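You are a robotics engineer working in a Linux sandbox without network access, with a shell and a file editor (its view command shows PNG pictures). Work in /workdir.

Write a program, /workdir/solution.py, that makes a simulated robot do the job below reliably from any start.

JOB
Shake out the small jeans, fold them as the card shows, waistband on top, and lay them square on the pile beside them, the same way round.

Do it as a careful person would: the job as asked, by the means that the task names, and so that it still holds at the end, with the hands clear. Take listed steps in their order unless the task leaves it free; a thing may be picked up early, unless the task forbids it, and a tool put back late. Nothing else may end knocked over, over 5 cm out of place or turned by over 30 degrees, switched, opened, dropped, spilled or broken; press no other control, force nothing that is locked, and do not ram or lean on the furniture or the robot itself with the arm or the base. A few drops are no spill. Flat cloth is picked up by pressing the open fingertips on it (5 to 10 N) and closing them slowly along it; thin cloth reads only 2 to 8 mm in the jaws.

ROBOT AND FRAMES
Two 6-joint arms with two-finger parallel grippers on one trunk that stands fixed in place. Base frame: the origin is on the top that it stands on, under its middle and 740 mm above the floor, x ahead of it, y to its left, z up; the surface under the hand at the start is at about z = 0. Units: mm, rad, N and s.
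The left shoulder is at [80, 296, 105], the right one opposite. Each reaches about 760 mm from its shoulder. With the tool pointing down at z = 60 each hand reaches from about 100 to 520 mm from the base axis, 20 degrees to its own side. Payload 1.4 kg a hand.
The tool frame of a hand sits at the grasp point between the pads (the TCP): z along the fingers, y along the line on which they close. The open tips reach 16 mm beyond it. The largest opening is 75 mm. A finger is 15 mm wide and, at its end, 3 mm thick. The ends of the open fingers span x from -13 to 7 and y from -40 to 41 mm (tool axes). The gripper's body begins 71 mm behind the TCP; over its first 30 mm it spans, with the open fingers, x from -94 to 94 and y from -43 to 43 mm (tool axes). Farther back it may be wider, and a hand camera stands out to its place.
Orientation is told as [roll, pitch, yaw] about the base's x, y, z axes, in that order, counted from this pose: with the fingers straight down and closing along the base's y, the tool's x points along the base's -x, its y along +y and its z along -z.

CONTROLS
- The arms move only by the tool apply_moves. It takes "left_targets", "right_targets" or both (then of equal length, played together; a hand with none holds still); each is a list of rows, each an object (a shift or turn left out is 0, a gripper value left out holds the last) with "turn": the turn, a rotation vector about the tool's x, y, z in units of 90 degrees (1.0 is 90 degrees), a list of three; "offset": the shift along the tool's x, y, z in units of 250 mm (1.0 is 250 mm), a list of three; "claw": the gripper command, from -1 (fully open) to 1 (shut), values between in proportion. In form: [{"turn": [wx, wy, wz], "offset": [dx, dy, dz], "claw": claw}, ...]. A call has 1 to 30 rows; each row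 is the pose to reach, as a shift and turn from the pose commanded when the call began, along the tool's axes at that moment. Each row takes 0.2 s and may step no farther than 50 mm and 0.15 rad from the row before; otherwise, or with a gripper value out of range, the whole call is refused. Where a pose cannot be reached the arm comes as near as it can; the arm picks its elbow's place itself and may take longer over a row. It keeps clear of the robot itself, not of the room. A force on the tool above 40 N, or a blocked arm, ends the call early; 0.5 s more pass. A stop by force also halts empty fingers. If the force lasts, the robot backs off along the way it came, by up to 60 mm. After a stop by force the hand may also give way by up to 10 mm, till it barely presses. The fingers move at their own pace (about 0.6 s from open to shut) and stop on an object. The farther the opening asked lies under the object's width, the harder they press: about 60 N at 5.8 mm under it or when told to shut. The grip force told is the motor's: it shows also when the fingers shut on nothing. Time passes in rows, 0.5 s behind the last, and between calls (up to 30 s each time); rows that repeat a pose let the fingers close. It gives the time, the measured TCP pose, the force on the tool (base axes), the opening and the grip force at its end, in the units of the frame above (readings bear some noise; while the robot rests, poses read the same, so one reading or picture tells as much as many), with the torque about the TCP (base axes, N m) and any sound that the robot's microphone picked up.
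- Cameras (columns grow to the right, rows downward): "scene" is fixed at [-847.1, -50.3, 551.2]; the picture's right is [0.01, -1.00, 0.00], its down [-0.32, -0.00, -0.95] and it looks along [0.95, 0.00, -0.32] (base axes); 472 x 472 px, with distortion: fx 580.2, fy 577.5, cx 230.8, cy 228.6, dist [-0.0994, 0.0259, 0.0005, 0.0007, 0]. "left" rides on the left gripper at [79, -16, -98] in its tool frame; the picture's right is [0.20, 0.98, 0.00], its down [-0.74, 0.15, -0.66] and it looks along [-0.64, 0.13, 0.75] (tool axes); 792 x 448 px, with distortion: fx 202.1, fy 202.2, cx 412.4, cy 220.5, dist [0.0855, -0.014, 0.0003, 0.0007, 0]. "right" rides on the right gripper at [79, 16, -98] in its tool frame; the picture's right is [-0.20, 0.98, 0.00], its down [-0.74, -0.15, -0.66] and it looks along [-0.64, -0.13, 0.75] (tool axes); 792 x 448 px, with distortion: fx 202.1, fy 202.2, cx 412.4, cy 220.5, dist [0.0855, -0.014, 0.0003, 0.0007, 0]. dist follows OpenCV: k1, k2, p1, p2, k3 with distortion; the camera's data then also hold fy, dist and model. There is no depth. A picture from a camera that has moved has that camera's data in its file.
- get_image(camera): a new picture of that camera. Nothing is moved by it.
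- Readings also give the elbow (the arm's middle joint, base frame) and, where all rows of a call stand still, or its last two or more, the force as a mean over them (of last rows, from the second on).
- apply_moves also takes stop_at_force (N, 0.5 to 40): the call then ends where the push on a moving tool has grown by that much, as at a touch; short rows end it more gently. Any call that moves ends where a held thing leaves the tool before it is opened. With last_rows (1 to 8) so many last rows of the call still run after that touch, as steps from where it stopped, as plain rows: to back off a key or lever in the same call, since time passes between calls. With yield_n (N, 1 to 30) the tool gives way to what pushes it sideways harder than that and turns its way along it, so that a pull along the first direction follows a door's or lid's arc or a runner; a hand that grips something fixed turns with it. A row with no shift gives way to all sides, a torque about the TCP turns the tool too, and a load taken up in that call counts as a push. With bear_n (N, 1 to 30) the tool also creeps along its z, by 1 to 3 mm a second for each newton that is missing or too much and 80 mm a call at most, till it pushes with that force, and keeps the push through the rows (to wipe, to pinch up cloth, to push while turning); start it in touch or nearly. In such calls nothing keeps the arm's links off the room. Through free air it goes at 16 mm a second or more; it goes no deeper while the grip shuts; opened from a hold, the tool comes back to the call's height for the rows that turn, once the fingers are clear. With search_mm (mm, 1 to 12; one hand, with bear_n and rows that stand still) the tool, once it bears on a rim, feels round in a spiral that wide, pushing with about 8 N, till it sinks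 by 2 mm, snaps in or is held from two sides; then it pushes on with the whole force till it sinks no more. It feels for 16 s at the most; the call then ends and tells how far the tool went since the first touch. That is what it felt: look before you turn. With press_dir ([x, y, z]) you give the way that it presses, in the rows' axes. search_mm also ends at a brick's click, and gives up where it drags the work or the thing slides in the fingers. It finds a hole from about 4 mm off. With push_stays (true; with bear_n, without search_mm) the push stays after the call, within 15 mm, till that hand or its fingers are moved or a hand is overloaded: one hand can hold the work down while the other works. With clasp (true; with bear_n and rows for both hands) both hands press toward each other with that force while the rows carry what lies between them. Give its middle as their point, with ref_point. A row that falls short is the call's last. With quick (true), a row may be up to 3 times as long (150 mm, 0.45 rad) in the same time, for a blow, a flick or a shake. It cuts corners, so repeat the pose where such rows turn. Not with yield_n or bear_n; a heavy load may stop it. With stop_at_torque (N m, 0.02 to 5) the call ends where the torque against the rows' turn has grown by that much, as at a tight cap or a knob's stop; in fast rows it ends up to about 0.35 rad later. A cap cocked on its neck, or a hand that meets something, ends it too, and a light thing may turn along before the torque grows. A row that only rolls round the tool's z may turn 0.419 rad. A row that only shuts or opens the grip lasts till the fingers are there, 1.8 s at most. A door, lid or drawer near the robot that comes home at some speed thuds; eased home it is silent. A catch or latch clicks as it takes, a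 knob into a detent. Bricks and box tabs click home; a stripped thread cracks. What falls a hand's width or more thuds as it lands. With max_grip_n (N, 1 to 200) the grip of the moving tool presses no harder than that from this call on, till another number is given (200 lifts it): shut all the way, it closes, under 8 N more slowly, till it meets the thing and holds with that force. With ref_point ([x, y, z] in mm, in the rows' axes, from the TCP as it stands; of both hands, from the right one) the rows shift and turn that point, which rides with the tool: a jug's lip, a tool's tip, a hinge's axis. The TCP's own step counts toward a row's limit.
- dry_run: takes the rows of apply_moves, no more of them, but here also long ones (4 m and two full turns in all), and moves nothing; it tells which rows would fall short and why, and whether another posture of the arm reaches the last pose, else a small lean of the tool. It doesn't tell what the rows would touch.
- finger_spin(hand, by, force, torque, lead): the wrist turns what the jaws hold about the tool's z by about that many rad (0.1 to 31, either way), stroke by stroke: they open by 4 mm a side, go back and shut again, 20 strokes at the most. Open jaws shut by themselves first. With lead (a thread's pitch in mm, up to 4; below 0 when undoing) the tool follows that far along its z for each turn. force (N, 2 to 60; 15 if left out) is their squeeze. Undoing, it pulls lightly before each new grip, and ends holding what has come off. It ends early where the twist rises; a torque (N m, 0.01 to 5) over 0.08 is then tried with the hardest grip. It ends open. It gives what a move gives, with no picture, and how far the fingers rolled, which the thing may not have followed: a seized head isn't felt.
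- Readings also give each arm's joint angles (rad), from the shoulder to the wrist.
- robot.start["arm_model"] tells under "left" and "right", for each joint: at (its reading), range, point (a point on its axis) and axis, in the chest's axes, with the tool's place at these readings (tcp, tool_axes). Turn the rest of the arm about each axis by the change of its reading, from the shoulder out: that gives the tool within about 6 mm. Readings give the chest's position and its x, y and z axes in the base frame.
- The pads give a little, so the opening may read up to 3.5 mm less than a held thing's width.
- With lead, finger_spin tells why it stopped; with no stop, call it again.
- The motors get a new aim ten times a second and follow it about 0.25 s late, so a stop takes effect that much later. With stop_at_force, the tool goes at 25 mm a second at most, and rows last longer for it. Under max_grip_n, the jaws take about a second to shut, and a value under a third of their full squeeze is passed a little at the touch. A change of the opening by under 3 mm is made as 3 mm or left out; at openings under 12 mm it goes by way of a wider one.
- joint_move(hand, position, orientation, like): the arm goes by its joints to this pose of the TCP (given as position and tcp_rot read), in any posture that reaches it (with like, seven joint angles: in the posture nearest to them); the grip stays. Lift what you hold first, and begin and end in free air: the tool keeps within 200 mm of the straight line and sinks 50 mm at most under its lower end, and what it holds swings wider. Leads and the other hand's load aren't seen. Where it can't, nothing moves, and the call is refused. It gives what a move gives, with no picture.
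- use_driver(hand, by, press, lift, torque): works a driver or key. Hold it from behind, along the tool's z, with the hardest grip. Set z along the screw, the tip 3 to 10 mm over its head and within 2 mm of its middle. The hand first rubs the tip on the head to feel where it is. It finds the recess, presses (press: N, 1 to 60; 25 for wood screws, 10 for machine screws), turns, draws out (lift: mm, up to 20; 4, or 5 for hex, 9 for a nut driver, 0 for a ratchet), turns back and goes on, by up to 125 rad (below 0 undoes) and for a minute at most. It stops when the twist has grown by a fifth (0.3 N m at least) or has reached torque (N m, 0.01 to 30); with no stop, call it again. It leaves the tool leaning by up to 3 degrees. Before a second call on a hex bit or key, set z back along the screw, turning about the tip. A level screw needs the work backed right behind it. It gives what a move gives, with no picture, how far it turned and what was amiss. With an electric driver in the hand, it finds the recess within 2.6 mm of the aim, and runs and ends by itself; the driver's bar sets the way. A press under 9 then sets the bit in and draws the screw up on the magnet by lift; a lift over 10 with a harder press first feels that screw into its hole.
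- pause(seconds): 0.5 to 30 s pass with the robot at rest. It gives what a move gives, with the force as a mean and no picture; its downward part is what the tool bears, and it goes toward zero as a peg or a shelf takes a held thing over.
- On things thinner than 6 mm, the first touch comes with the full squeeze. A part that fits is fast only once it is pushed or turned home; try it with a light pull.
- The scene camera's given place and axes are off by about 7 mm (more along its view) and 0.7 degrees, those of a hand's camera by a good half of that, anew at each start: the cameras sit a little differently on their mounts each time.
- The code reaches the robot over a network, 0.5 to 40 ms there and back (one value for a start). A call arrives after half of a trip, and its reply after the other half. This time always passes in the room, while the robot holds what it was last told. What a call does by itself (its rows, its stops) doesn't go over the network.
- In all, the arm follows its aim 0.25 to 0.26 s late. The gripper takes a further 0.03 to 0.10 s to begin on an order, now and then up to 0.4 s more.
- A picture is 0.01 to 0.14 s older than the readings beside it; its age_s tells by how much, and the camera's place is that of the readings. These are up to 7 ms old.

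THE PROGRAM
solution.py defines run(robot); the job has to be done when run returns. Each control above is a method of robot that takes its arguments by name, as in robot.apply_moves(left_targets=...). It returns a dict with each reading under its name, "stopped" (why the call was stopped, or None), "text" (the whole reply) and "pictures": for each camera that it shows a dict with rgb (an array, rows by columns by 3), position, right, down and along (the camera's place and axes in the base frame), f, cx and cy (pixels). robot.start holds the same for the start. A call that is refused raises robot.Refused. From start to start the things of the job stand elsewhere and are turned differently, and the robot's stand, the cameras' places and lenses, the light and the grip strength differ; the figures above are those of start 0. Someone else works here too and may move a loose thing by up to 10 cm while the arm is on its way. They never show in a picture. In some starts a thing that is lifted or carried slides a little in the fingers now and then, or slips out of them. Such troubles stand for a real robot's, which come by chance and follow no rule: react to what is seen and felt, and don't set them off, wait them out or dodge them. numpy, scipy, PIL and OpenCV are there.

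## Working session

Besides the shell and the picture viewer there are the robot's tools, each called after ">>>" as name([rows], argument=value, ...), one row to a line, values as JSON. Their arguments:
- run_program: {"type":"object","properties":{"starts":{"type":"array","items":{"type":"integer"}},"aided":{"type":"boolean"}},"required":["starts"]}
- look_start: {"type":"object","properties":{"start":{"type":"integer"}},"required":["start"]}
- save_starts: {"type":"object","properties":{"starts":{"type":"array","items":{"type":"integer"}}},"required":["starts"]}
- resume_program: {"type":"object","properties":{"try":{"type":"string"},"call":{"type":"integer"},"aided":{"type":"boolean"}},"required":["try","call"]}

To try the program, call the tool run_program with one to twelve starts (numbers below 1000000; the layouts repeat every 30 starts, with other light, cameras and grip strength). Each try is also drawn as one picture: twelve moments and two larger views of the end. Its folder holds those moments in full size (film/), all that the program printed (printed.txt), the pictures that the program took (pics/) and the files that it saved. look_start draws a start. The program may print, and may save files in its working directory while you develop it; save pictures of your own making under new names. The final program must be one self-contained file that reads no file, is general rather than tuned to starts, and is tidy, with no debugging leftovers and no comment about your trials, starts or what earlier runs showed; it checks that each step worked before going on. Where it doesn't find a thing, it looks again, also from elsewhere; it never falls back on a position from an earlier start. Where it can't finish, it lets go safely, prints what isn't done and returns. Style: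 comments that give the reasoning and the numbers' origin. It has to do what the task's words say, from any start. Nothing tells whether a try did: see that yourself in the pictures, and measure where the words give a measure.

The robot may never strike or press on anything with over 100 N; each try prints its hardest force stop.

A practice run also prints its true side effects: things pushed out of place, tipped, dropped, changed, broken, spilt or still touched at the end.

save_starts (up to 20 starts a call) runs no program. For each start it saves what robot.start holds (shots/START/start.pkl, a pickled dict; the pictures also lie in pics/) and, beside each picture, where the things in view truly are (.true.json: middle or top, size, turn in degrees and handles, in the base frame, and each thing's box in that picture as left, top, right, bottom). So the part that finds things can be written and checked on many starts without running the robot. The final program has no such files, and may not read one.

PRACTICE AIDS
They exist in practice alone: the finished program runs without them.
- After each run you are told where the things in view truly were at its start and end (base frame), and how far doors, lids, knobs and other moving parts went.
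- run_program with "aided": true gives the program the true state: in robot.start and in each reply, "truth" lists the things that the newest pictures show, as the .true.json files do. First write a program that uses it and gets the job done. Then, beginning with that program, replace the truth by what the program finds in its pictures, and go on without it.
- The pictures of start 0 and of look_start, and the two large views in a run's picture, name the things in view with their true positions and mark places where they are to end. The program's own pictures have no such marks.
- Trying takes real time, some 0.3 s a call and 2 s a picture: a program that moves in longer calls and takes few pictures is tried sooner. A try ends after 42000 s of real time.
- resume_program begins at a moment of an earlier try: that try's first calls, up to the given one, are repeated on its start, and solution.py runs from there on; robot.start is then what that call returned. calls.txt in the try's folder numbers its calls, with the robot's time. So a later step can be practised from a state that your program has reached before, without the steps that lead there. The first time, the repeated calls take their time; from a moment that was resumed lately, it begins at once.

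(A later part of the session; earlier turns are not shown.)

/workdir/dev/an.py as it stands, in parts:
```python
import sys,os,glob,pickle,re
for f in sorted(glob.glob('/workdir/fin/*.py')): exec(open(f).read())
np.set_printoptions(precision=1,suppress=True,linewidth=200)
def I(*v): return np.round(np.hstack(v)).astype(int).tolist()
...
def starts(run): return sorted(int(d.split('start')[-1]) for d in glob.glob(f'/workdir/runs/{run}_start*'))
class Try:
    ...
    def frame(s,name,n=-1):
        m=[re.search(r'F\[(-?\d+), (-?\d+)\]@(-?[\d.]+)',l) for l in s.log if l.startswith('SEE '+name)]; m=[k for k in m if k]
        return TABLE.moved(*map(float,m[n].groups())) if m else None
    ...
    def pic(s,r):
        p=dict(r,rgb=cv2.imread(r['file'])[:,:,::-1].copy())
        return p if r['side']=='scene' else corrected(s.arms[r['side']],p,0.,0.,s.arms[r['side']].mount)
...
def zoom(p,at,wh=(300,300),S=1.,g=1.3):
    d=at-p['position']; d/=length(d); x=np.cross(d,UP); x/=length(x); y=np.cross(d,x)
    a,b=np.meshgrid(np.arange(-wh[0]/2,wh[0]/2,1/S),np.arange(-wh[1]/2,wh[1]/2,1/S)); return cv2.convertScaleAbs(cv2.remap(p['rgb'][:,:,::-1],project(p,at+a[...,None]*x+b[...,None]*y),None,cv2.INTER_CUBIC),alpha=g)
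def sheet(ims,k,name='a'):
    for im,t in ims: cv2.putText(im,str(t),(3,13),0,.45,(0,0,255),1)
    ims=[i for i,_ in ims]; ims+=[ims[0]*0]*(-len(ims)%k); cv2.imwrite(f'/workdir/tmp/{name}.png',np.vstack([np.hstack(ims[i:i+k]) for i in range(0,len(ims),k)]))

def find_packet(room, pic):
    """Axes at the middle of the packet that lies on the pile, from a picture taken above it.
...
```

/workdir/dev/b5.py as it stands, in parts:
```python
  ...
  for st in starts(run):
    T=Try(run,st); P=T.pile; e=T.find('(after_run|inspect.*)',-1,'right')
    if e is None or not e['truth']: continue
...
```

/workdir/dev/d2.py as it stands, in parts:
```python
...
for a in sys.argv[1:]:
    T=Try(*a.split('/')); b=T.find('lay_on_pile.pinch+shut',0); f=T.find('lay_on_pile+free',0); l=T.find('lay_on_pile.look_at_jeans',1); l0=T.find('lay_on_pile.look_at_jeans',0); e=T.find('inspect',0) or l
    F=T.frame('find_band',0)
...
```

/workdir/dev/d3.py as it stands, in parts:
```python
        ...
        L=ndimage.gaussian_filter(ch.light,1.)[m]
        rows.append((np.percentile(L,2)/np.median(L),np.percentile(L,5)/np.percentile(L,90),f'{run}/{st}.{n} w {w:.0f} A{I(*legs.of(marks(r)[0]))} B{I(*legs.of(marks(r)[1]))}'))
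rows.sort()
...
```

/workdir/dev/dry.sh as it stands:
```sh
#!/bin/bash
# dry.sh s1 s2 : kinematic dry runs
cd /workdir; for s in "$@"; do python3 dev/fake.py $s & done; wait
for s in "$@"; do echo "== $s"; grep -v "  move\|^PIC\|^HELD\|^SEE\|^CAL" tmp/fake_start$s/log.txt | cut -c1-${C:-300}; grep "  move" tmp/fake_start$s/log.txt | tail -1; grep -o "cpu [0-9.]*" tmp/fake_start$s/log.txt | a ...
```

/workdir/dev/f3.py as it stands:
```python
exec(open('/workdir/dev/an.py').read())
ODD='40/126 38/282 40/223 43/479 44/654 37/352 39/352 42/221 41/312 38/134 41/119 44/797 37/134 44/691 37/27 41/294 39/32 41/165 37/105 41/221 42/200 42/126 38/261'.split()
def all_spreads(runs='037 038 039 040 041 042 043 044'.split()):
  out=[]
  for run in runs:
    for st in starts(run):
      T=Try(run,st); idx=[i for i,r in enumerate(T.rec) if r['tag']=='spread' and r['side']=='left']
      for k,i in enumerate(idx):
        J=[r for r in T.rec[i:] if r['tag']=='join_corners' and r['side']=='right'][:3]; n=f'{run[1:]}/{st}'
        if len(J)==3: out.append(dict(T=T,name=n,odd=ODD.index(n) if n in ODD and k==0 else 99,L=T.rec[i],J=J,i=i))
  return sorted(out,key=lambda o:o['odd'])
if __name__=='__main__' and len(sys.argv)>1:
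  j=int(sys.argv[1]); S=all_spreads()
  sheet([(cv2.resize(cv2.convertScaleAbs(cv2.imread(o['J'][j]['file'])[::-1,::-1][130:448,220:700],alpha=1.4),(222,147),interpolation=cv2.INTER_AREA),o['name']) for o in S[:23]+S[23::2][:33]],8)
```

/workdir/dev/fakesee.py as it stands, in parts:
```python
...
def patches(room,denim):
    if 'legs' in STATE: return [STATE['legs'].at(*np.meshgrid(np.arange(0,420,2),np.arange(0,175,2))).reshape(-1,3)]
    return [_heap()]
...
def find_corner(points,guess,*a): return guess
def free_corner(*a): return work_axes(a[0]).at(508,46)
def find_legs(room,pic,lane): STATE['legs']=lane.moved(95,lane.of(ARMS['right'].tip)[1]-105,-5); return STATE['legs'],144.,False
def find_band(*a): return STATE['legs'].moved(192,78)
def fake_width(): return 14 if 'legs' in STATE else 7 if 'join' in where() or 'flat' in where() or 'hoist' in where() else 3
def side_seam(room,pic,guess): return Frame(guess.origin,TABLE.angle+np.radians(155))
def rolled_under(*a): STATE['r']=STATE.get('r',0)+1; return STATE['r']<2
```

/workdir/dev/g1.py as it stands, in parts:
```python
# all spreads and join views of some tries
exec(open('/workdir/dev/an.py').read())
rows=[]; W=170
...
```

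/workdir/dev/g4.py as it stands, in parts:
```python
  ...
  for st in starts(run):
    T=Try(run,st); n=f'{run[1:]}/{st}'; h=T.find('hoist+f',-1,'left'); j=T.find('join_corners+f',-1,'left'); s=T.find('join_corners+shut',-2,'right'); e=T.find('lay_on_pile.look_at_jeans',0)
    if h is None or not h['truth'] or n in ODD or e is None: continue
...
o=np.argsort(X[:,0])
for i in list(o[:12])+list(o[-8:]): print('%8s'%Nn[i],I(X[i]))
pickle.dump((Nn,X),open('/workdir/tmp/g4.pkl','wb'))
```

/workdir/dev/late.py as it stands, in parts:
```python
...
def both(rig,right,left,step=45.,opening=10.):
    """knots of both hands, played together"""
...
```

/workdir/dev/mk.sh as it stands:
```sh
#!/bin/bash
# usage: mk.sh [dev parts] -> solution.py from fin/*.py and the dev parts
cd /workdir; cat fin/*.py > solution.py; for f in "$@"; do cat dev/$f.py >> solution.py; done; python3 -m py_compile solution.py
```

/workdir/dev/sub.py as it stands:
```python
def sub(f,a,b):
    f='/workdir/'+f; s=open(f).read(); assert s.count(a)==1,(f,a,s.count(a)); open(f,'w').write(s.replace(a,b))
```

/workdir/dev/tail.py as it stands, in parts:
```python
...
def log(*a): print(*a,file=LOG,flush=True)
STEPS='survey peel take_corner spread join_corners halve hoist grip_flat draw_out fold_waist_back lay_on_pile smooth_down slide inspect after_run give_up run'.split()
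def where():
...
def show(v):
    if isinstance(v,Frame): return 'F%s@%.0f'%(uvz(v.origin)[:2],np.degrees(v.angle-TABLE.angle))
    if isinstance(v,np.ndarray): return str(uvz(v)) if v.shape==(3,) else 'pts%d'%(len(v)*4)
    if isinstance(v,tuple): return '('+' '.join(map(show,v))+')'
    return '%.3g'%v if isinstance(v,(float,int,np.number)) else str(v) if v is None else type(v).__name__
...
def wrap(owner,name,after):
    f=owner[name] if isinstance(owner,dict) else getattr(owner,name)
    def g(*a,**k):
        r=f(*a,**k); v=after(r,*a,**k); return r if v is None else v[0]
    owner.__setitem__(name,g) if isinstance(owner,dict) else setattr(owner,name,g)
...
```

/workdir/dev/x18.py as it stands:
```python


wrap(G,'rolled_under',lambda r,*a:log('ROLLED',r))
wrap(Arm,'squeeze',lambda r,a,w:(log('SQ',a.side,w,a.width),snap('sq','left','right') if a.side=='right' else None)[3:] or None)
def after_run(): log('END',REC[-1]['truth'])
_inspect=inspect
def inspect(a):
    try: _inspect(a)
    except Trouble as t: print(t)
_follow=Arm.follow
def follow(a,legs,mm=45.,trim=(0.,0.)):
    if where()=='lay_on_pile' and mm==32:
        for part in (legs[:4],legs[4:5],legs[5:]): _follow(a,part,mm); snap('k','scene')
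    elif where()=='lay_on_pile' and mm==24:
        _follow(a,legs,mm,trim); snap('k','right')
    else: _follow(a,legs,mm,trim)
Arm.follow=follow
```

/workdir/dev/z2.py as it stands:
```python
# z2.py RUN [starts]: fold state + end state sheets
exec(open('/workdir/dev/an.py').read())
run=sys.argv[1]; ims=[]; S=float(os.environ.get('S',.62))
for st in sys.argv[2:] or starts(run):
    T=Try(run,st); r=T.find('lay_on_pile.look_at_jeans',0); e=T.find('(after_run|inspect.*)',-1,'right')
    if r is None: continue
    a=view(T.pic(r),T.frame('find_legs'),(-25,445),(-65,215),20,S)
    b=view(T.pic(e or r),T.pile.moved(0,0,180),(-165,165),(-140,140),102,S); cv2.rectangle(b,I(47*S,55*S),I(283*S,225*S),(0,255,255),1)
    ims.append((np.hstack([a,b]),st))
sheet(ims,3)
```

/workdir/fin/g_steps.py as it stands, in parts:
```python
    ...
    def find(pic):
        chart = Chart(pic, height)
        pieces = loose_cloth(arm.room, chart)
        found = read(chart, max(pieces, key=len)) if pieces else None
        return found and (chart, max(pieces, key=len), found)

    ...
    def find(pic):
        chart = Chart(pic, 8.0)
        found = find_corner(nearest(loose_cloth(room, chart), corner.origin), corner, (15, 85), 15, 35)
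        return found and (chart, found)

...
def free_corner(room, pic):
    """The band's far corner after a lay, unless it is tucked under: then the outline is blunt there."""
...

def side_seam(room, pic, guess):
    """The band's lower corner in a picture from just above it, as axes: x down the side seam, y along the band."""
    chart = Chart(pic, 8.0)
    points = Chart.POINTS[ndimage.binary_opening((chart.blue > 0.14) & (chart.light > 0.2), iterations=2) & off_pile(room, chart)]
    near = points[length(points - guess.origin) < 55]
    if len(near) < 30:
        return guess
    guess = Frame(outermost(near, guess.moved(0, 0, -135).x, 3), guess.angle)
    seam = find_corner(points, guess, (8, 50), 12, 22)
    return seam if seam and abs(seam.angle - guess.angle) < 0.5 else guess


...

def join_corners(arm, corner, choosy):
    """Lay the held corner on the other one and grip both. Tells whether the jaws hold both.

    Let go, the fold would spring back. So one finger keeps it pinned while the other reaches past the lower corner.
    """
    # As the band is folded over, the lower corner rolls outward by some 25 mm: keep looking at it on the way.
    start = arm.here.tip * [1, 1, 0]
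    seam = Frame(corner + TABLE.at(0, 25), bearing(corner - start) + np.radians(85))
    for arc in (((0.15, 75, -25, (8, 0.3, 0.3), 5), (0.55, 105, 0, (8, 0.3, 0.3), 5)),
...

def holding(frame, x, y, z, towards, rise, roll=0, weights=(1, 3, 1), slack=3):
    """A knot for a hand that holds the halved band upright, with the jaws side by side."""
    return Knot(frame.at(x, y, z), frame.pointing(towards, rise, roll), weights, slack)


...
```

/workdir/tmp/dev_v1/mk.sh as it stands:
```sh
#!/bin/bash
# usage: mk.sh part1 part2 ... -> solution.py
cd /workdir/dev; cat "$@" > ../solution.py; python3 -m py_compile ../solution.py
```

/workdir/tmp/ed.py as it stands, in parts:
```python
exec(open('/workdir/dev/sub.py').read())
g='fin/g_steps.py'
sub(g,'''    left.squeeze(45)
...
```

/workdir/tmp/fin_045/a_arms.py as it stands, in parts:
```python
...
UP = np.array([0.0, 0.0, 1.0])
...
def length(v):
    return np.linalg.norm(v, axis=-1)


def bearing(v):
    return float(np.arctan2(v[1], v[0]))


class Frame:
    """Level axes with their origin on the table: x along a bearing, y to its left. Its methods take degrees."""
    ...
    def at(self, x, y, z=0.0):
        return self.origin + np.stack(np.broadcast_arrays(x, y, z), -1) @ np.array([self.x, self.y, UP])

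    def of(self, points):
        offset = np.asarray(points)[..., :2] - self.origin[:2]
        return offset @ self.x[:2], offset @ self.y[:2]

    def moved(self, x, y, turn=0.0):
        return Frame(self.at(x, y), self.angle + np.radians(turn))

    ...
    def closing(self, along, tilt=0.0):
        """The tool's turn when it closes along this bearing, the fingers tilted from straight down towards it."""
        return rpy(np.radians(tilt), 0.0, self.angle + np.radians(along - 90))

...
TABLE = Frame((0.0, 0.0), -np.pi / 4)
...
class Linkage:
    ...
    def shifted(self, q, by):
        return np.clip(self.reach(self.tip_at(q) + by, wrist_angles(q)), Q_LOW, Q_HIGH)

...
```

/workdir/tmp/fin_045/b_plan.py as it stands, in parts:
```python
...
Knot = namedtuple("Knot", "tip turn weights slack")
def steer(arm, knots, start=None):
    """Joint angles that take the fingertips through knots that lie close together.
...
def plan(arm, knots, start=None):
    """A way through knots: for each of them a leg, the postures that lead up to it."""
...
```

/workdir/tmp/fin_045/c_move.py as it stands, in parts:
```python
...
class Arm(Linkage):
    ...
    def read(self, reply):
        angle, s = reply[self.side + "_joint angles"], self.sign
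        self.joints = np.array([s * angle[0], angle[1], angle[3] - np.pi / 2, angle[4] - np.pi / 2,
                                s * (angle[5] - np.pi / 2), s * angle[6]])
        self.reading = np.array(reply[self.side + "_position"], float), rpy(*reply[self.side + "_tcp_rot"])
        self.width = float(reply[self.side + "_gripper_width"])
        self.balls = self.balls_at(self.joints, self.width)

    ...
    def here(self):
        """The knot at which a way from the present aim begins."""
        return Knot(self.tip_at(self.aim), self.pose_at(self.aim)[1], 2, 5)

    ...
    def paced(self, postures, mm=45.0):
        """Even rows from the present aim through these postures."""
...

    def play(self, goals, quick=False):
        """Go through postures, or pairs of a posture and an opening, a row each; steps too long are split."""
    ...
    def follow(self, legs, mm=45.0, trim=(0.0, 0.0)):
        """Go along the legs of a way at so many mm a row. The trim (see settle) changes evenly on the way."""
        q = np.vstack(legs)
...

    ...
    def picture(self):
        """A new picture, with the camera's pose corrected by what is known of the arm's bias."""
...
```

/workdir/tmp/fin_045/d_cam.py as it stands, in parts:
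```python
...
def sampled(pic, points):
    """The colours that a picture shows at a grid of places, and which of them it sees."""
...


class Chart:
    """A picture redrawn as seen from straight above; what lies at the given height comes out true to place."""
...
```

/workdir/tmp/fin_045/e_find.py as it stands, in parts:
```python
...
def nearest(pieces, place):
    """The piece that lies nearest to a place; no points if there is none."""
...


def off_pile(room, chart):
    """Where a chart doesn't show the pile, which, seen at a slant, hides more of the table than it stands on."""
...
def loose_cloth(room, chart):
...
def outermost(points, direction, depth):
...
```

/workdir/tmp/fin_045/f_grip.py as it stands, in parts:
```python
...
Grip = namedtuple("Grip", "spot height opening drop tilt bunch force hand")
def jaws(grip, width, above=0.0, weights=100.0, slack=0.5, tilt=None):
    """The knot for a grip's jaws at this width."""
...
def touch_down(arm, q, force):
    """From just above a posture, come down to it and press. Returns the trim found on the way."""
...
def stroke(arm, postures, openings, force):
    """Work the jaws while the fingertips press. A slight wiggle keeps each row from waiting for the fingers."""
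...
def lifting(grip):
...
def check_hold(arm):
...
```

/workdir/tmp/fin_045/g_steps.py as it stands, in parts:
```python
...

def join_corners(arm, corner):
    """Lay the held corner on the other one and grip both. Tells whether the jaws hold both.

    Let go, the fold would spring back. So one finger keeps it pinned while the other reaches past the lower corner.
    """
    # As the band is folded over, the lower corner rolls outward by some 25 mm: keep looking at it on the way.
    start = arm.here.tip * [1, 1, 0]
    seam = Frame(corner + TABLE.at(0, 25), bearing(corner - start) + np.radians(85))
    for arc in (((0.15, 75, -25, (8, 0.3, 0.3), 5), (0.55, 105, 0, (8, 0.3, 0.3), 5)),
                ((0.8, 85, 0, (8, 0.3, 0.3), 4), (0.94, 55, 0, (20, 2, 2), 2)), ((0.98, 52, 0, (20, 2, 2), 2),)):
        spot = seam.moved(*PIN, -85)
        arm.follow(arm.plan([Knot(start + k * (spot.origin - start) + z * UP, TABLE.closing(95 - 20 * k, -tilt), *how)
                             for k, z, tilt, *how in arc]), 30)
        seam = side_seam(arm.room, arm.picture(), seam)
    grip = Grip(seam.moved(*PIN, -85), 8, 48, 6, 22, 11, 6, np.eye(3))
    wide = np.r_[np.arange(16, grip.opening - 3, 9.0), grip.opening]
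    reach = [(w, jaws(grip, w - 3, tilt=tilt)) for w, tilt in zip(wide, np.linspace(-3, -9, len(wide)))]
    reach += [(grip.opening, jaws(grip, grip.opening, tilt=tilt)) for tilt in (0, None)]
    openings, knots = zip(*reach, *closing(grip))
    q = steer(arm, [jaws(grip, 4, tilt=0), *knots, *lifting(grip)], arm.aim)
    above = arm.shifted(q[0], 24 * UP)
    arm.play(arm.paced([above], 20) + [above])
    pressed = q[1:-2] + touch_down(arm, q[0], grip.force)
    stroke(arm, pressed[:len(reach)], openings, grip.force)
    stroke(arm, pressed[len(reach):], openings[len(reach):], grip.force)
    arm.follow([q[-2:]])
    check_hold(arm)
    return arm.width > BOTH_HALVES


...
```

```bash
cd /workdir; cp tmp/fin_045/g_steps.py fin/g_steps.py; cat > /tmp/e.py <<'E'
exec(open('/workdir/dev/sub.py').read())
g='fin/g_steps.py'; s=open('/workdir/'+g).read()
a=s.index('def side_seam'); b=s.index('def holding')
s=s[:a]+'''def side_seam(room, pic, guess, height=8.0):
    """The band's lower corner in a picture from just above it, as axes: x down the side seam, y along the band."""
    chart = Chart(pic, height)
    points = Chart.POINTS[ndimage.binary_opening((chart.blue > 0.14) & (chart.light > 0.2), iterations=2) & off_pile(room, chart)]
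    near = points[length(points - guess.origin) < 55]
    if len(near) < 30:
        return guess
    guess = Frame(outermost(near, guess.moved(0, 0, -135).x, 3), guess.angle)
    seam = find_corner(points, guess, (8, 50), 12, 22)
    return Frame(guess.origin, seam.angle) if seam and abs(seam.angle - guess.angle) < 0.3 else guess


PIN = (18, 16)          # how far inside the lower corner to aim; it stands off the table, so it seems farther than it is
PINNED = (11, 24)       # the fingers should rest as far inside it as they have come to lie inside the held one
BOTH_HALVES = 3.5       # half of the band, two layers, reads 3 mm in the jaws; both halves read 4 or more


def fold_over(arm, corner):
    """Carry the held corner over the other one. Returns the spot to press it on, with x towards the side seam."""
    # As the band is folded over, the lower corner rolls outward by some 25 mm: keep looking at it on the way.
    start = arm.here.tip * [1, 1, 0]
    seam = Frame(corner + TABLE.at(0, 25), bearing(corner - start) + np.radians(80))
    for arc in (((0.15, 75, -25, (8, 0.3, 0.3), 5), (0.55, 105, 0, (8, 0.3, 0.3), 5)),
                ((0.8, 85, 0, (8, 0.3, 0.3), 4), (0.94, 55, 0, (20, 2, 2), 2)), ((0.98, 52, 0, (20, 2, 2), 2),)):
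        arm.follow(arm.plan([Knot(start + k * (seam.at(*PIN) - start) + z * UP, TABLE.closing(95 - 20 * k, -tilt), *how)
                             for k, z, tilt, *how in arc]), 30)
        seam = side_seam(arm.room, arm.picture(), seam)
    return seam.moved(*PIN, -85)


def join_corners(arm, spot):
    """Press the held corner on the other one and grip both. Tells whether the jaws hold both.

    Let go, the fold would spring back. So one finger keeps it pinned while the other reaches past the lower corner.
    """
    for leeway in (3, 4, np.inf):       # 10 mm between the corners would put the hems 50 mm apart
        grip = Grip(spot, 8, 48, 6, 22, 11, 6, np.eye(3))
        wide = np.r_[np.arange(16, grip.opening - 3, 9.0), grip.opening]
        reach = [(w, jaws(grip, w - 3, tilt=tilt)) for w, tilt in zip(wide, np.linspace(-3, -9, len(wide)))]
        reach += [(grip.opening, jaws(grip, grip.opening, tilt=tilt)) for tilt in (0, None)]
        openings, knots = zip(*reach, *closing(grip))
        q = steer(arm, [jaws(grip, 4, tilt=0), *knots, *lifting(grip)], arm.aim)
        above = arm.shifted(q[0], 24 * UP)
        arm.play(arm.paced([above], 20) + [above])
        pressed = q[1:-2] + touch_down(arm, q[0], grip.force)
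        # Level with the fingertips, the lower corner is seen true to them, whatever the calibration has missed.
        wanted = Frame(arm.tip, spot.angle).moved(0, 0, 90).moved(-PINNED[0], -PINNED[1])
        off = side_seam(arm.room, arm.picture(), wanted, arm.tip[2] + 2).origin - wanted.origin
        if length(off) < leeway:
            break
        spot = Frame(spot.origin + off * min(1, 14 / length(off)), spot.angle)
    stroke(arm, pressed[:len(reach)], openings, grip.force)
    stroke(arm, pressed[len(reach):], openings[len(reach):], grip.force)
    arm.follow([q[-2:]])
    check_hold(arm)
    return arm.width > BOTH_HALVES


'''+s[b:]
open('/workdir/'+g,'w').write(s)
sub(g,'join_corners(arm, corner)\n','join_corners(arm, fold_over(arm, corner))\n')
E
python3 /tmp/e.py; cat > dev/g5.py <<'E'
# replay the sightings with the new side_seam; compare with the pinned view
import sys; sys.argv=sys.argv[:1]
exec(open('/workdir/dev/an.py').read())
X=[];Nn=[]
for run in '039 040 041 042 043 046'.split():
  for st in starts(run):
    T=Try(run,st); l=T.find('spread',-1,'left'); s=T.find('join_corners+shut',-2,'right'); cast=Chart(T.pic(T.rec[1]),0.).cast
    if s is None: continue
    c=free_corner(T.room,T.pic(l)); seam=Frame(c+TABLE.at(0,25),bearing(c-l['tip'])+np.radians(80)); a0=seam.angle
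    for k in (-3,-2,-1): seam=side_seam(T.room,dict(T.pic(T.find('join_corners',k,'right')),cast=cast),seam)
    tip=s['tip']-s['turn'][:,1]*s['width']/2; F=Frame(tip,bearing(s['turn'][:,1])+np.pi/2)
    p=side_seam(T.room,dict(T.pic(s),cast=cast),F.moved(-11,-25),tip[2]+2)
    X.append([*np.degrees(np.array([a0,seam.angle,p.angle])-TABLE.angle)%360,*seam.of(p.origin),*F.of(p.origin),tip[2]]); Nn.append(f'{run}/{st}')
X=np.array(X); print('a0 a_seen a_pinned | pinned corner in seen axes | in finger axes | tipz'); print(X.mean(0),X.std(0),X.min(0),X.max(0),sep='\n')
E
python3 dev/g5.py
```

```text
a0 a_seen a_pinned | pinned corner in seen axes | in finger axes | tipz
[161.4 157.  156.    7.8  -2.3 -13.4 -27.1   6.3]
[4.4 6.6 7.9 4.1 6.1 4.5 5.2 1.5]
[149.2 138.6 130.6  -6.  -17.5 -26.1 -42.1   2.8]
[175.3 172.9 171.3  16.5  27.7  -4.1  -5.9  10.5]
```

```bash
cd /workdir; cat > /tmp/t.py <<'E'
exec(open('/workdir/dev/an.py').read())
X=[]
for run in '040 041 042 043 046'.split():
  for st in starts(run):
    T=Try(run,st); s=T.find('join_corners+shut',-2,'right')
    l=[l for l in T.log if 'move join_corners.touch_down' in l][-1]; t=TABLE.at(*eval(re.search(r'tip (\[.*?\])',l)[1])); e=eval(re.search(r'err (\[.*?\])',l)[1])
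    tip=s['tip']-s['turn'][:,1]*s['width']/2; F=Frame(tip,bearing(s['turn'][:,1])+np.pi/2); X.append([*F.of(t),t[2],*e])
X=np.array(X); print(X.mean(0),X.std(0))
E
python3 /tmp/t.py
```

```text
[ -1.7 -11.6   8.    1.6   4.6   9.7] [0.9 1.4 1.8 1.3 1.6 2.2]
```

```bash
cd /workdir; python3 - <<'E'
exec(open('/workdir/dev/sub.py').read())
sub('fin/g_steps.py','PIN = (18, 16)','PIN = (19, 20)'); sub('fin/g_steps.py','PINNED = (11, 24)','PINNED = (10, 17)')
sub('dev/tail.py','spread join_corners','spread fold_over join_corners')
E
sed -i '/rolled_under/d' dev/fakesee.py dev/x18.py; sed -i 's/def side_seam(room,pic,guess)/def side_seam(room,pic,guess,h=8)/' dev/fakesee.py
cat >> dev/x18.py <<'E'
wrap(G,'side_seam',lambda r,room,pic,g,*h:log('OFF' if h else 'SEAM',show(r),I(g.of(r.origin))))
E
cat > dev/g6.py <<'E'
# lifted packet as L sees it, and the landing
exec(open('/workdir/dev/an.py').read())
ims=[]
for run in sys.argv[1:]:
  for st in starts(run):
    T=Try(run,st); L=T.frame('find_legs'); e=T.find('inspect.*',-1,'right'); P=find_packet(T.room,T.pic(e)); a=np.degrees(P.angle-T.pile.angle)
    row=[zoom(T.pic(r),r['tip']-120*UP,(260,300),.8) for r in (T.find('lay_on_pile+f',0,'left'),T.find('lay_on_pile+f',1,'left'))]
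    ims.append((a,np.hstack(row),'%d a%.0f y%.0f'%(st,a,T.pile.of(P.origin)[1])))
ims.sort(key=lambda r:r[0]); sheet([r[1:] for r in ims],4)
E
python3 dev/g6.py 046
```

```text
(no output)
```

View /workdir/tmp/a.png

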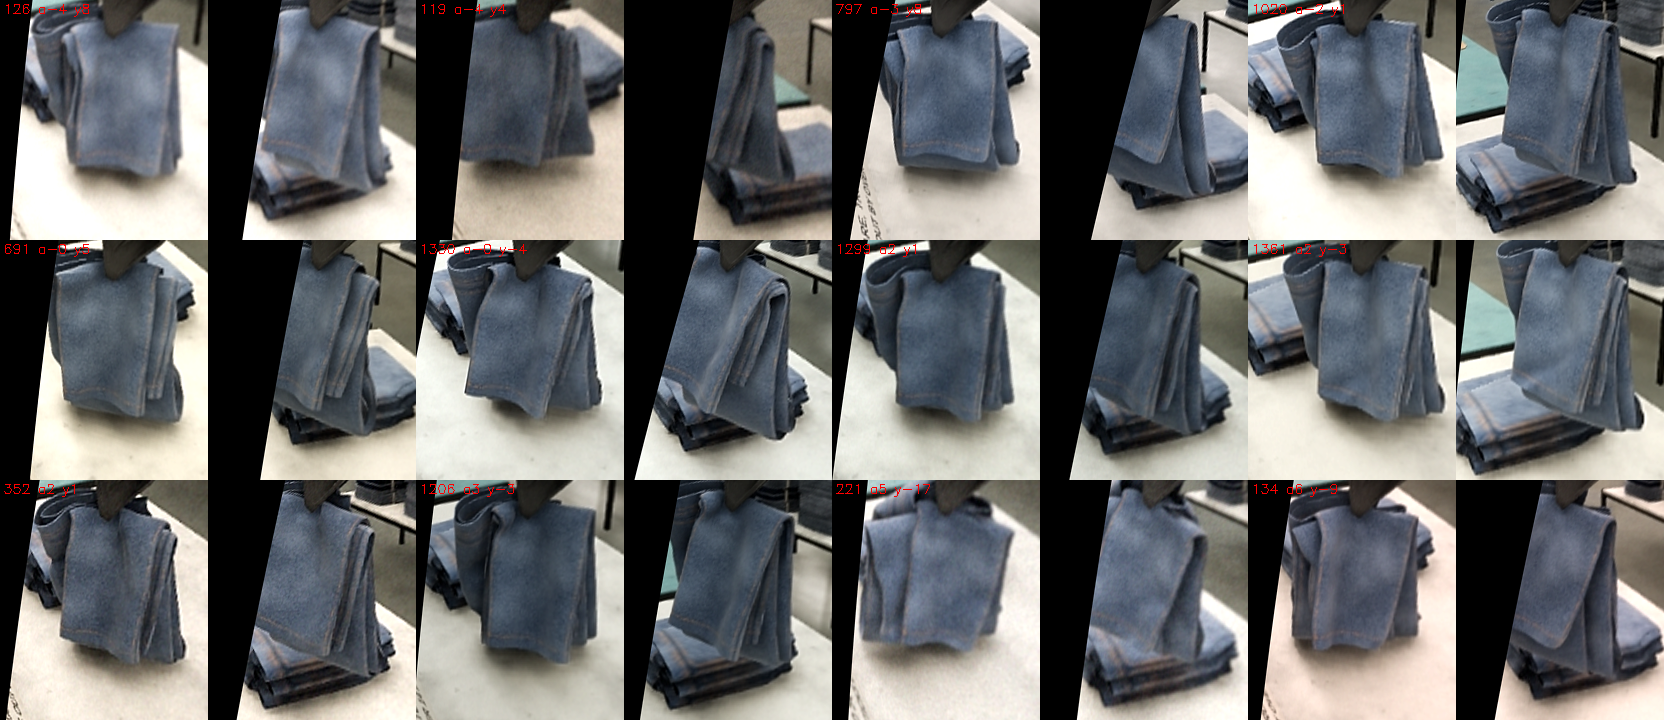

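```bash
cd /workdir; cat > dev/g7.py <<'E'
# does the lifted packet's edge predict the landing?
exec(open('/workdir/dev/an.py').read())
X=[];Nn=[]
for run in sys.argv[1:]:
  for st in starts(run):
    T=Try(run,st); e=T.find('inspect.*',-1,'right')
    if e is None: continue
    L=T.frame('find_legs'); B=T.frame('find_band'); P=find_packet(T.room,T.pic(e)); a=np.degrees(P.angle-T.pile.angle)
    r=T.find('lay_on_pile+f',0,'left'); p=T.pic(r); cast=Chart(p,0.).cast
    F=Frame(r['tip'],B.angle+np.radians(-13)).moved(20,0)
    y,z=np.meshgrid(np.arange(-160,0,1.),r['tip'][2]-np.arange(150,190,2.)); rgb,seen=sampled(p,F.at(0,y,z)); blue=np.log((rgb[...,2]+8)/(rgb[...,0]+8))-cast
    m=ndimage.binary_opening(ndimage.gaussian_filter(blue,1.5)>.14,iterations=1); edge=np.percentile(y[m],1)
    t=T.find('lay_on_pile.look_at_jeans',-1); pts=max(loose_cloth(T.room,Chart(T.pic(t),20.)),key=len); x,y=B.of(pts); lo,hi=np.percentile(y[x>x.max()-50],[1,99])
    s=T.find('lay_on_pile.pinch+shut',-1,'right'); ty=B.of(s['tip'])[1]; lean=np.degrees(np.arcsin(-s['turn'][2,0]))
    pts=nearest(patches(T.room,Chart(T.pic(e),105.).denim),T.pile.origin); x,y=T.pile.of(pts); far=np.percentile(y[(x<-60)&(x>-105)],1); far2=np.percentile(y[(x>60)&(x<100)],1)
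    k=T.find('lay_on_pile+k',-1,'right'); h=T.find('lay_on_pile+f',2,'left')
    X.append([a,T.pile.of(P.at(-100,0))[1],far,far2,edge,lo-ty,hi-ty,edge+(hi-lo)/2,edge-lo+ty,lean,T.pile.of(k['tip'])[1]]); Nn.append(f'{run}/{st}')
X=np.array(X); print('a foldy far far2 | edge lo hi centre swing lean tipy')
for i in np.argsort(X[:,0]): print('%9s'%Nn[i],I(X[i]))
print(X.mean(0),X.std(0),(np.corrcoef(X.T)*100).round().astype(int)[:3],sep='\n')
E
python3 dev/g7.py 046
```

```text
a foldy far far2 | edge lo hi centre swing lean tipy
  046/126 [-4, 15, -65, -67, -102, -80, 70, -27, -22, 39, 5]
  046/119 [-4, 10, -65, -73, -99, -87, 71, -20, -12, 38, 6]
  046/797 [-3, 14, -67, -67, -109, -88, 79, -26, -21, 39, 7]
 046/1020 [-2, 5, -73, -73, -117, -87, 83, -32, -30, 35, 4]
  046/691 [0, 6, -73, -65, -99, -83, 73, -21, -16, 39, 9]
 046/1330 [0, -4, -75, -77, -103, -84, 76, -23, -19, 40, 0]
 046/1299 [2, -3, -77, -69, -100, -83, 80, -19, -17, 39, 5]
 046/1361 [2, -7, -81, -73, -113, -87, 81, -29, -26, 40, 4]
  046/352 [2, -3, -77, -69, -97, -84, 72, -19, -13, 39, 3]
 046/1206 [3, -8, -81, -73, -100, -86, 73, -20, -14, 40, 4]
  046/221 [5, -26, -111, -69, -79, -96, 96, 17, 17, 39, 6]
  046/134 [6, -18, -95, -73, -86, -92, 87, 4, 6, 38, 5]
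[   0.5   -1.5  -77.9  -70.3 -100.3  -86.4   78.4  -17.9  -13.9   38.7    4.9]
[ 3.2 11.9 12.6  3.4 10.   4.2  7.3 13.6 12.8  1.2  2.2]
[[100 -95 -88 -17  61 -58  61  71  67  23 -13]
 [-95 100  95  31 -65  72 -73 -79 -75 -14  20]
 [-88  95 100  11 -72  82 -84 -88 -83  -5  -2]]
```

```bash
cd /workdir; python3 - <<'E'
s=open('/workdir/dev/x18.py').read(); a=s.index('_follow=Arm'); b=s.index("wrap(G,'side_seam'")
open('/workdir/dev/x19.py','w').write(s[:a]+s[b:])
E
dev/mk.sh tail x19; C=150 dev/dry.sh 1 12 | grep -i "fold_over\|OFF\|==\|Trace\|Error\|Not done\|cpu"
```

```text
== 1
  plan fold_over gap [31] tip [0, 0, 0] turn ['1/5/5', '1/3/3', '4/33/33']
  plan fold_over gap [73] tip [0, 0, 0] turn ['4/9/8', '3/18/18', '2/10/10']
  plan fold_over gap [71] tip [0, 0] turn ['1/2/2', '0/5/5']
OFF F[466, 70]@155 [0, 0]
  move inspect r 11 t 216.5 cpu 0.0 wall 26 tip [732, 29, 346] err [0, 0, 0] F [0, 1, -1] w 14.0 
cpu 25.1
== 12
  plan fold_over gap [44] tip [0, 0, 0] turn ['2/4/4', '1/2/2', '3/30/30']
  plan fold_over gap [88] tip [0, 0, 0] turn ['4/8/7', '2/16/16', '1/9/9']
  plan fold_over gap [86] tip [0, 0] turn ['1/2/2', '0/5/5']
OFF F[498, 70]@155 [0, 0]
  move inspect r 11 t 216.3 cpu 0.0 wall 26 tip [732, 29, 346] err [0, 0, 0] F [1, 0, 0] w 14.0 
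cpu 25.4
```

>>> run_program(starts=[134,221,797,119,287,48,165,86,294,1403,1444,1475], aided=true)

```text
start 134: the program ran to its end; ended at 274 s after 177 calls; force stops 0; side effects: none; picture: runs/047_start134/film.png
truly, at the start (base frame, mm): small jeans middle [220.0, -109.0, 19.0], its own corners (two of the hem, then the upper outer ends) [[117.0, -382.0, 10.0], [299.0, -169.0, 5.0], [286.0, -169.0, 8.0], [226.0, -67.0, 2.0]], the middle of its top edge [311.0, -77.0, 3.0], 39% lying open; folded small jeans middle [494.0, -481.0, 64.0], turned -45.0 degrees; folded small jeans middle [484.0, -484.0, 39.0], turned -44.0 degrees; folded small jeans middle [495.0, -481.0, 13.0], turned -46.0 degrees; jeans folding card middle [475.0, -13.0, 133.0], turned -44.0 degrees
truly, at the end (base frame, mm): small jeans middle [499.0, -478.0, 91.0], its own corners (two of the hem, then the upper outer ends) [[443.0, -469.0, 79.0], [463.0, -452.0, 83.0], [565.0, -380.0, 108.0], [530.0, -378.0, 101.0]], the middle of its top edge [623.0, -446.0, 81.0], 25% lying open; folded small jeans middle [494.0, -481.0, 64.0], turned -45.0 degrees; folded small jeans middle [484.0, -484.0, 39.0], turned -44.0 degrees; folded small jeans middle [495.0, -481.0, 13.0], turned -46.0 degrees; jeans folding card middle [475.0, -13.0, 133.0], turned -44.0 degrees

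start 221: the program ran to its end; ended at 226 s after 152 calls; force stops 0; side effects: none; picture: runs/047_start221/film.png
truly, at the start (base frame, mm): small jeans middle [210.0, -84.0, 19.0], its own corners (two of the hem, then the upper outer ends) [[161.0, -371.0, 10.0], [299.0, -128.0, 5.0], [287.0, -130.0, 8.0], [209.0, -41.0, 2.0]], the middle of its top edge [294.0, -35.0, 3.0], 39% lying open; folded small jeans middle [494.0, -481.0, 64.0], turned -45.0 degrees; jeans folding card middle [552.0, -133.0, 133.0], turned -48.0 degrees; folded small jeans middle [484.0, -484.0, 39.0], turned -44.0 degrees; folded small jeans middle [495.0, -481.0, 13.0], turned -46.0 degrees
truly, at the end (base frame, mm): small jeans middle [502.0, -476.0, 91.0], its own corners (two of the hem, then the upper outer ends) [[438.0, -499.0, 79.0], [429.0, -471.0, 79.0], [552.0, -368.0, 111.0], [532.0, -375.0, 102.0]], the middle of its top edge [633.0, -429.0, 81.0], 24% lying open; folded small jeans middle [494.0, -481.0, 64.0], turned -45.0 degrees; folded small jeans middle [484.0, -484.0, 39.0], turned -44.0 degrees; folded small jeans middle [495.0, -481.0, 13.0], turned -46.0 degrees
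the jeans don't lie like the others

start 797: the program ran to its end; ended at 241 s after 162 calls; force stops 0; side effects: none; picture: runs/047_start797/film.png
truly, at the start (base frame, mm): small jeans middle [213.0, -70.0, 19.0], its own corners (two of the hem, then the upper outer ends) [[182.0, -359.0, 10.0], [305.0, -108.0, 5.0], [293.0, -111.0, 8.0], [209.0, -27.0, 2.0]], the middle of its top edge [294.0, -16.0, 3.0], 39% lying open; folded small jeans middle [494.0, -481.0, 64.0], turned -45.0 degrees; folded small jeans middle [484.0, -484.0, 39.0], turned -44.0 degrees; folded small jeans middle [495.0, -481.0, 13.0], turned -46.0 degrees; jeans folding card middle [514.0, -49.0, 133.0], turned -52.0 degrees
truly, at the end (base frame, mm): small jeans middle [503.0, -455.0, 94.0], its own corners (two of the hem, then the upper outer ends) [[438.0, -447.0, 96.0], [496.0, -407.0, 83.0], [555.0, -361.0, 112.0], [553.0, -369.0, 100.0]], the middle of its top edge [639.0, -433.0, 91.0], 23% lying open; folded small jeans middle [494.0, -481.0, 64.0], turned -45.0 degrees; folded small jeans middle [484.0, -484.0, 39.0], turned -44.0 degrees; folded small jeans middle [495.0, -481.0, 13.0], turned -46.0 degrees; jeans folding card middle [514.0, -49.0, 133.0], turned -52.0 degrees
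the jeans stick out from the pile by 18 mm

start 119: the program ran to its end; ended at 212 s after 144 calls; force stops 0; side effects: none; picture: runs/047_start119/film.png
truly, at the start (base frame, mm): small jeans middle [236.0, -154.0, 19.0], its own corners (two of the hem, then the upper outer ends) [[158.0, -435.0, 10.0], [319.0, -207.0, 5.0], [307.0, -208.0, 8.0], [239.0, -111.0, 2.0]], the middle of its top edge [324.0, -114.0, 3.0], 39% lying open; folded small jeans middle [494.0, -481.0, 64.0], turned -45.0 degrees; folded small jeans middle [484.0, -484.0, 39.0], turned -44.0 degrees; jeans folding card middle [394.0, 41.0, 133.0], turned -39.0 degrees; folded small jeans middle [495.0, -481.0, 13.0], turned -46.0 degrees
truly, at the end (base frame, mm): small jeans middle [498.0, -468.0, 92.0], its own corners (two of the hem, then the upper outer ends) [[446.0, -469.0, 78.0], [433.0, -475.0, 79.0], [549.0, -362.0, 115.0], [552.0, -380.0, 99.0]], the middle of its top edge [627.0, -444.0, 93.0], 21% lying open; folded small jeans middle [494.0, -481.0, 64.0], turned -45.0 degrees; folded small jeans middle [484.0, -484.0, 39.0], turned -44.0 degrees; folded small jeans middle [495.0, -481.0, 13.0], turned -46.0 degrees; jeans folding card middle [394.0, 41.0, 133.0], turned -39.0 degrees

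start 287: the program ran to its end; ended at 239 s after 156 calls; force stops 0; side effects: none; picture: runs/047_start287/film.png
truly, at the start (base frame, mm): small jeans middle [213.0, -70.0, 19.0], its own corners (two of the hem, then the upper outer ends) [[182.0, -359.0, 10.0], [305.0, -108.0, 5.0], [293.0, -111.0, 8.0], [209.0, -27.0, 2.0]], the middle of its top edge [294.0, -16.0, 3.0], 39% lying open; folded small jeans middle [494.0, -481.0, 64.0], turned -45.0 degrees; folded small jeans middle [484.0, -484.0, 39.0], turned -44.0 degrees; folded small jeans middle [495.0, -481.0, 13.0], turned -46.0 degrees; jeans folding card middle [514.0, -49.0, 133.0], turned -52.0 degrees
truly, at the end (base frame, mm): small jeans middle [492.0, -473.0, 92.0], its own corners (two of the hem, then the upper outer ends) [[454.0, -485.0, 78.0], [435.0, -474.0, 85.0], [561.0, -379.0, 110.0], [531.0, -371.0, 108.0]], the middle of its top edge [623.0, -439.0, 80.0], 23% lying open; folded small jeans middle [494.0, -481.0, 64.0], turned -45.0 degrees; folded small jeans middle [484.0, -484.0, 39.0], turned -44.0 degrees; folded small jeans middle [495.0, -481.0, 13.0], turned -46.0 degrees; jeans folding card middle [514.0, -49.0, 133.0], turned -52.0 degrees

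start 48: the program ran to its end; ended at 230 s after 146 calls; force stops 0; side effects: none; picture: runs/047_start48/film.png
truly, at the start (base frame, mm): small jeans middle [207.0, -163.0, 19.0], its own corners (two of the hem, then the upper outer ends) [[234.0, -453.0, 10.0], [304.0, -182.0, 5.0], [293.0, -188.0, 8.0], [194.0, -122.0, 2.0]], the middle of its top edge [275.0, -94.0, 3.0], 39% lying open; folded small jeans middle [494.0, -481.0, 64.0], turned -45.0 degrees; folded small jeans middle [484.0, -484.0, 39.0], turned -44.0 degrees; folded small jeans middle [495.0, -481.0, 13.0], turned -46.0 degrees; jeans folding card middle [532.0, -3.0, 133.0], turned -45.0 degrees
truly, at the end (base frame, mm): small jeans middle [495.0, -465.0, 94.0], its own corners (two of the hem, then the upper outer ends) [[420.0, -504.0, 79.0], [432.0, -510.0, 83.0], [542.0, -360.0, 106.0], [523.0, -378.0, 98.0]], the middle of its top edge [598.0, -427.0, 79.0], 22% lying open; folded small jeans middle [494.0, -481.0, 64.0], turned -45.0 degrees; folded small jeans middle [484.0, -484.0, 39.0], turned -44.0 degrees; folded small jeans middle [495.0, -481.0, 13.0], turned -46.0 degrees; jeans folding card middle [532.0, -3.0, 133.0], turned -45.0 degrees

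start 165: the program ran to its end; ended at 237 s after 161 calls; force stops 0; side effects: none; picture: runs/047_start165/film.png
truly, at the start (base frame, mm): small jeans middle [214.0, -73.0, 19.0], its own corners (two of the hem, then the upper outer ends) [[195.0, -364.0, 10.0], [306.0, -107.0, 5.0], [295.0, -111.0, 8.0], [208.0, -31.0, 2.0]], the middle of its top edge [292.0, -16.0, 3.0], 39% lying open; folded small jeans middle [494.0, -481.0, 64.0], turned -45.0 degrees; folded small jeans middle [484.0, -484.0, 39.0], turned -44.0 degrees; folded small jeans middle [495.0, -481.0, 13.0], turned -46.0 degrees; jeans folding card middle [425.0, 17.0, 133.0], turned -55.0 degrees
truly, at the end (base frame, mm): small jeans middle [504.0, -475.0, 92.0], its own corners (two of the hem, then the upper outer ends) [[441.0, -493.0, 80.0], [431.0, -473.0, 79.0], [546.0, -366.0, 112.0], [539.0, -369.0, 99.0]], the middle of its top edge [617.0, -430.0, 117.0], 22% lying open; folded small jeans middle [494.0, -481.0, 64.0], turned -45.0 degrees; folded small jeans middle [484.0, -484.0, 39.0], turned -44.0 degrees; folded small jeans middle [495.0, -481.0, 13.0], turned -46.0 degrees; jeans folding card middle [431.0, 22.0, 133.0], turned -54.0 degrees

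start 86: the program ran to its end; ended at 218 s after 145 calls; force stops 0; side effects: none; picture: runs/047_start86/film.png
truly, at the start (base frame, mm): small jeans middle [200.0, -177.0, 19.0], its own corners (two of the hem, then the upper outer ends) [[151.0, -464.0, 10.0], [288.0, -220.0, 5.0], [276.0, -223.0, 8.0], [198.0, -134.0, 2.0]], the middle of its top edge [283.0, -127.0, 3.0], 39% lying open; folded small jeans middle [494.0, -481.0, 64.0], turned -45.0 degrees; folded small jeans middle [484.0, -484.0, 39.0], turned -44.0 degrees; folded small jeans middle [495.0, -481.0, 13.0], turned -46.0 degrees; jeans folding card middle [545.0, -67.0, 133.0], turned -41.0 degrees
truly, at the end (base frame, mm): small jeans middle [488.0, -479.0, 92.0], its own corners (two of the hem, then the upper outer ends) [[424.0, -492.0, 79.0], [432.0, -496.0, 84.0], [547.0, -387.0, 108.0], [529.0, -388.0, 102.0]], the middle of its top edge [619.0, -454.0, 88.0], 23% lying open; folded small jeans middle [494.0, -481.0, 64.0], turned -45.0 degrees; folded small jeans middle [484.0, -484.0, 39.0], turned -44.0 degrees; folded small jeans middle [495.0, -481.0, 13.0], turned -46.0 degrees

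start 294: the program ran to its end; ended at 250 s after 167 calls; force stops 0; side effects: none; picture: runs/047_start294/film.png
truly, at the start (base frame, mm): small jeans middle [217.0, -162.0, 19.0], its own corners (two of the hem, then the upper outer ends) [[269.0, -448.0, 10.0], [316.0, -172.0, 5.0], [305.0, -179.0, 8.0], [201.0, -122.0, 2.0]], the middle of its top edge [279.0, -87.0, 3.0], 39% lying open; folded small jeans middle [494.0, -481.0, 64.0], turned -45.0 degrees; jeans folding card middle [530.0, -110.0, 133.0], turned -50.0 degrees; folded small jeans middle [484.0, -484.0, 39.0], turned -44.0 degrees; folded small jeans middle [495.0, -481.0, 13.0], turned -46.0 degrees
truly, at the end (base frame, mm): small jeans middle [498.0, -479.0, 92.0], its own corners (two of the hem, then the upper outer ends) [[433.0, -494.0, 79.0], [416.0, -490.0, 79.0], [546.0, -373.0, 110.0], [544.0, -381.0, 95.0]], the middle of its top edge [614.0, -441.0, 123.0], 21% lying open; folded small jeans middle [494.0, -481.0, 64.0], turned -45.0 degrees; folded small jeans middle [484.0, -484.0, 39.0], turned -44.0 degrees; folded small jeans middle [495.0, -481.0, 13.0], turned -46.0 degrees

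start 1403: the program ran to its end; ended at 278 s after 185 calls; force stops 0; side effects: none; picture: runs/047_start1403/film.png
truly, at the start (base frame, mm): small jeans middle [217.0, -116.0, 19.0], its own corners (two of the hem, then the upper outer ends) [[184.0, -405.0, 10.0], [308.0, -154.0, 5.0], [296.0, -157.0, 8.0], [213.0, -73.0, 2.0]], the middle of its top edge [298.0, -62.0, 3.0], 39% lying open; folded small jeans middle [494.0, -481.0, 64.0], turned -45.0 degrees; folded small jeans middle [484.0, -484.0, 39.0], turned -44.0 degrees; jeans folding card middle [556.0, -111.0, 133.0], turned -32.0 degrees; folded small jeans middle [495.0, -481.0, 13.0], turned -46.0 degrees
truly, at the end (base frame, mm): small jeans middle [497.0, -476.0, 92.0], its own corners (two of the hem, then the upper outer ends) [[423.0, -471.0, 79.0], [439.0, -480.0, 83.0], [547.0, -375.0, 111.0], [536.0, -384.0, 99.0]], the middle of its top edge [626.0, -448.0, 104.0], 23% lying open; folded small jeans middle [494.0, -481.0, 64.0], turned -45.0 degrees; folded small jeans middle [484.0, -484.0, 39.0], turned -44.0 degrees; folded small jeans middle [495.0, -481.0, 13.0], turned -46.0 degrees

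start 1444: the program ran to its end; ended at 238 s after 154 calls; force stops 0; side effects: none; picture: runs/047_start1444/film.png
truly, at the start (base frame, mm): small jeans middle [185.0, -111.0, 19.0], its own corners (two of the hem, then the upper outer ends) [[148.0, -400.0, 10.0], [275.0, -151.0, 5.0], [263.0, -154.0, 8.0], [182.0, -68.0, 2.0]], the middle of its top edge [267.0, -58.0, 3.0], 39% lying open; folded small jeans middle [494.0, -481.0, 64.0], turned -45.0 degrees; folded small jeans middle [484.0, -484.0, 39.0], turned -44.0 degrees; folded small jeans middle [495.0, -481.0, 13.0], turned -46.0 degrees; jeans folding card middle [473.0, 5.0, 133.0], turned -41.0 degrees
truly, at the end (base frame, mm): small jeans middle [491.0, -473.0, 91.0], its own corners (two of the hem, then the upper outer ends) [[444.0, -484.0, 79.0], [433.0, -461.0, 79.0], [549.0, -371.0, 111.0], [529.0, -380.0, 101.0]], the middle of its top edge [623.0, -448.0, 95.0], 23% lying open; folded small jeans middle [494.0, -481.0, 64.0], turned -45.0 degrees; folded small jeans middle [484.0, -484.0, 39.0], turned -44.0 degrees; folded small jeans middle [495.0, -481.0, 13.0], turned -46.0 degrees; jeans folding card middle [473.0, 5.0, 133.0], turned -41.0 degrees

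start 1475: the program ran to its end; ended at 260 s after 167 calls; force stops 0; side effects: none; picture: runs/047_start1475/film.png
truly, at the start (base frame, mm): small jeans middle [214.0, -103.0, 19.0], its own corners (two of the hem, then the upper outer ends) [[251.0, -392.0, 10.0], [312.0, -119.0, 5.0], [301.0, -125.0, 8.0], [200.0, -63.0, 2.0]], the middle of its top edge [280.0, -31.0, 3.0], 39% lying open; folded small jeans middle [494.0, -481.0, 64.0], turned -45.0 degrees; folded small jeans middle [484.0, -484.0, 39.0], turned -44.0 degrees; folded small jeans middle [495.0, -481.0, 13.0], turned -46.0 degrees; jeans folding card middle [491.0, -3.0, 133.0], turned -49.0 degrees
truly, at the end (base frame, mm): small jeans middle [491.0, -482.0, 92.0], its own corners (two of the hem, then the upper outer ends) [[423.0, -497.0, 79.0], [431.0, -506.0, 82.0], [539.0, -387.0, 109.0], [524.0, -386.0, 99.0]], the middle of its top edge [611.0, -457.0, 103.0], 22% lying open; folded small jeans middle [494.0, -481.0, 64.0], turned -45.0 degrees; folded small jeans middle [484.0, -484.0, 39.0], turned -44.0 degrees; folded small jeans middle [495.0, -481.0, 13.0], turned -46.0 degrees; jeans folding card middle [491.0, -3.0, 133.0], turned -49.0 degrees
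```

```bash
cd /workdir; for d in runs/047_*; do echo $(basename $d) $(grep -h "^OFF\|SEE free_corner None\|HELD lay\|SEE find_legs" $d/log.txt | sed 's/SEE find_legs (F[^@]*@[-0-9]* /L/; s/lay_on_pile.pinch/P/;s/HELD//; s/OFF F[^@]*@[-0-9]* //; s/ bool)//'); done; python3 dev/z2.py 047; sed "s/for run in '037.*split():/for run in A:/; s/list(o\[:12\])+list(o\[-8:\])/o/; s/^pickle.dump.*//; s/; print((np.corr.*//" dev/g4.py > dev/g8.py; python3 dev/g8.py 047
```

```text
047_start119 [-3, -6] [2, -1] L121 P 10.9
047_start134 [-12, -4] [-2, -3] L141 L151 L154 L130 P 9.9
047_start1403 [-8, -6] [6, -6] [1, -4] L135 L140 L144 L134 P 11.2
047_start1444 [2, 0] L138 L132 P 11.2
047_start1475 [-5, -6] [1, -1] L135 L136 L139 P 10.9
047_start165 [-4, -9] [0, -9] [3, -7] L141 L130 P 11.5
047_start221 [-10, -5] [2, -6] [6, -5] L124 P 10.9
047_start287 [-5, -5] [2, -2] L113 L112 P 11.3
047_start294 [3, -9] [1, -3] L138 L142 L137 P 10.8
047_start48 [0, -7] [1, 0] L125 P 11.7
047_start797 SEE free_corner None [-4, -5] [4, -4] [1, -2] L122 P 11.2
047_start86 [2, -6] [1, -2] L117 P 12.8
cx cy s20 s45 dx dz minW drags B-A curl ex ey
[-10.3 -28.5 -30.6 -30.7   3.7   4.4 126.6   2.1   3.4  40.5   7.7  -3. ]
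[ 2.6  3.1  3.4 10.5  3.3  9.6  7.4  1.1 22.  19.5  4.5  9. ]
  47/294 [-14, -36, -38, -39, 4, 9, 137, 3, -17, 64, 4, 3]
  47/134 [-13, -28, -34, -45, 3, 0, 130, 4, 16, 13, 16, -13]
  47/797 [-12, -26, -28, -30, 3, 14, 122, 1, 26, 6, 3, 4]
  47/119 [-11, -26, -30, -33, 1, 23, 121, 1, 19, 24, 3, 14]
  47/165 [-11, -33, -33, -35, 1, 3, 130, 2, -24, 41, 4, -3]
   47/48 [-11, -28, -26, -26, 0, 15, 125, 1, 25, 28, 16, 4]
   47/86 [-10, -27, -29, -33, 6, 5, 117, 1, 3, 42, 9, -3]
 47/1444 [-10, -25, -26, -26, 6, 0, 132, 2, -39, 75, 7, -3]
 47/1403 [-10, -27, -31, -35, 10, 4, 134, 4, 26, 56, 12, 0]
  47/287 [-8, -31, -33, -32, 0, -15, 112, 2, 7, 52, 6, -22]
 47/1475 [-8, -30, -31, -34, 1, -4, 135, 3, 21, 38, 4, -10]
  47/221 [-3, -26, -28, 0, 9, -1, 124, 1, -22, 47, 8, -7]
```

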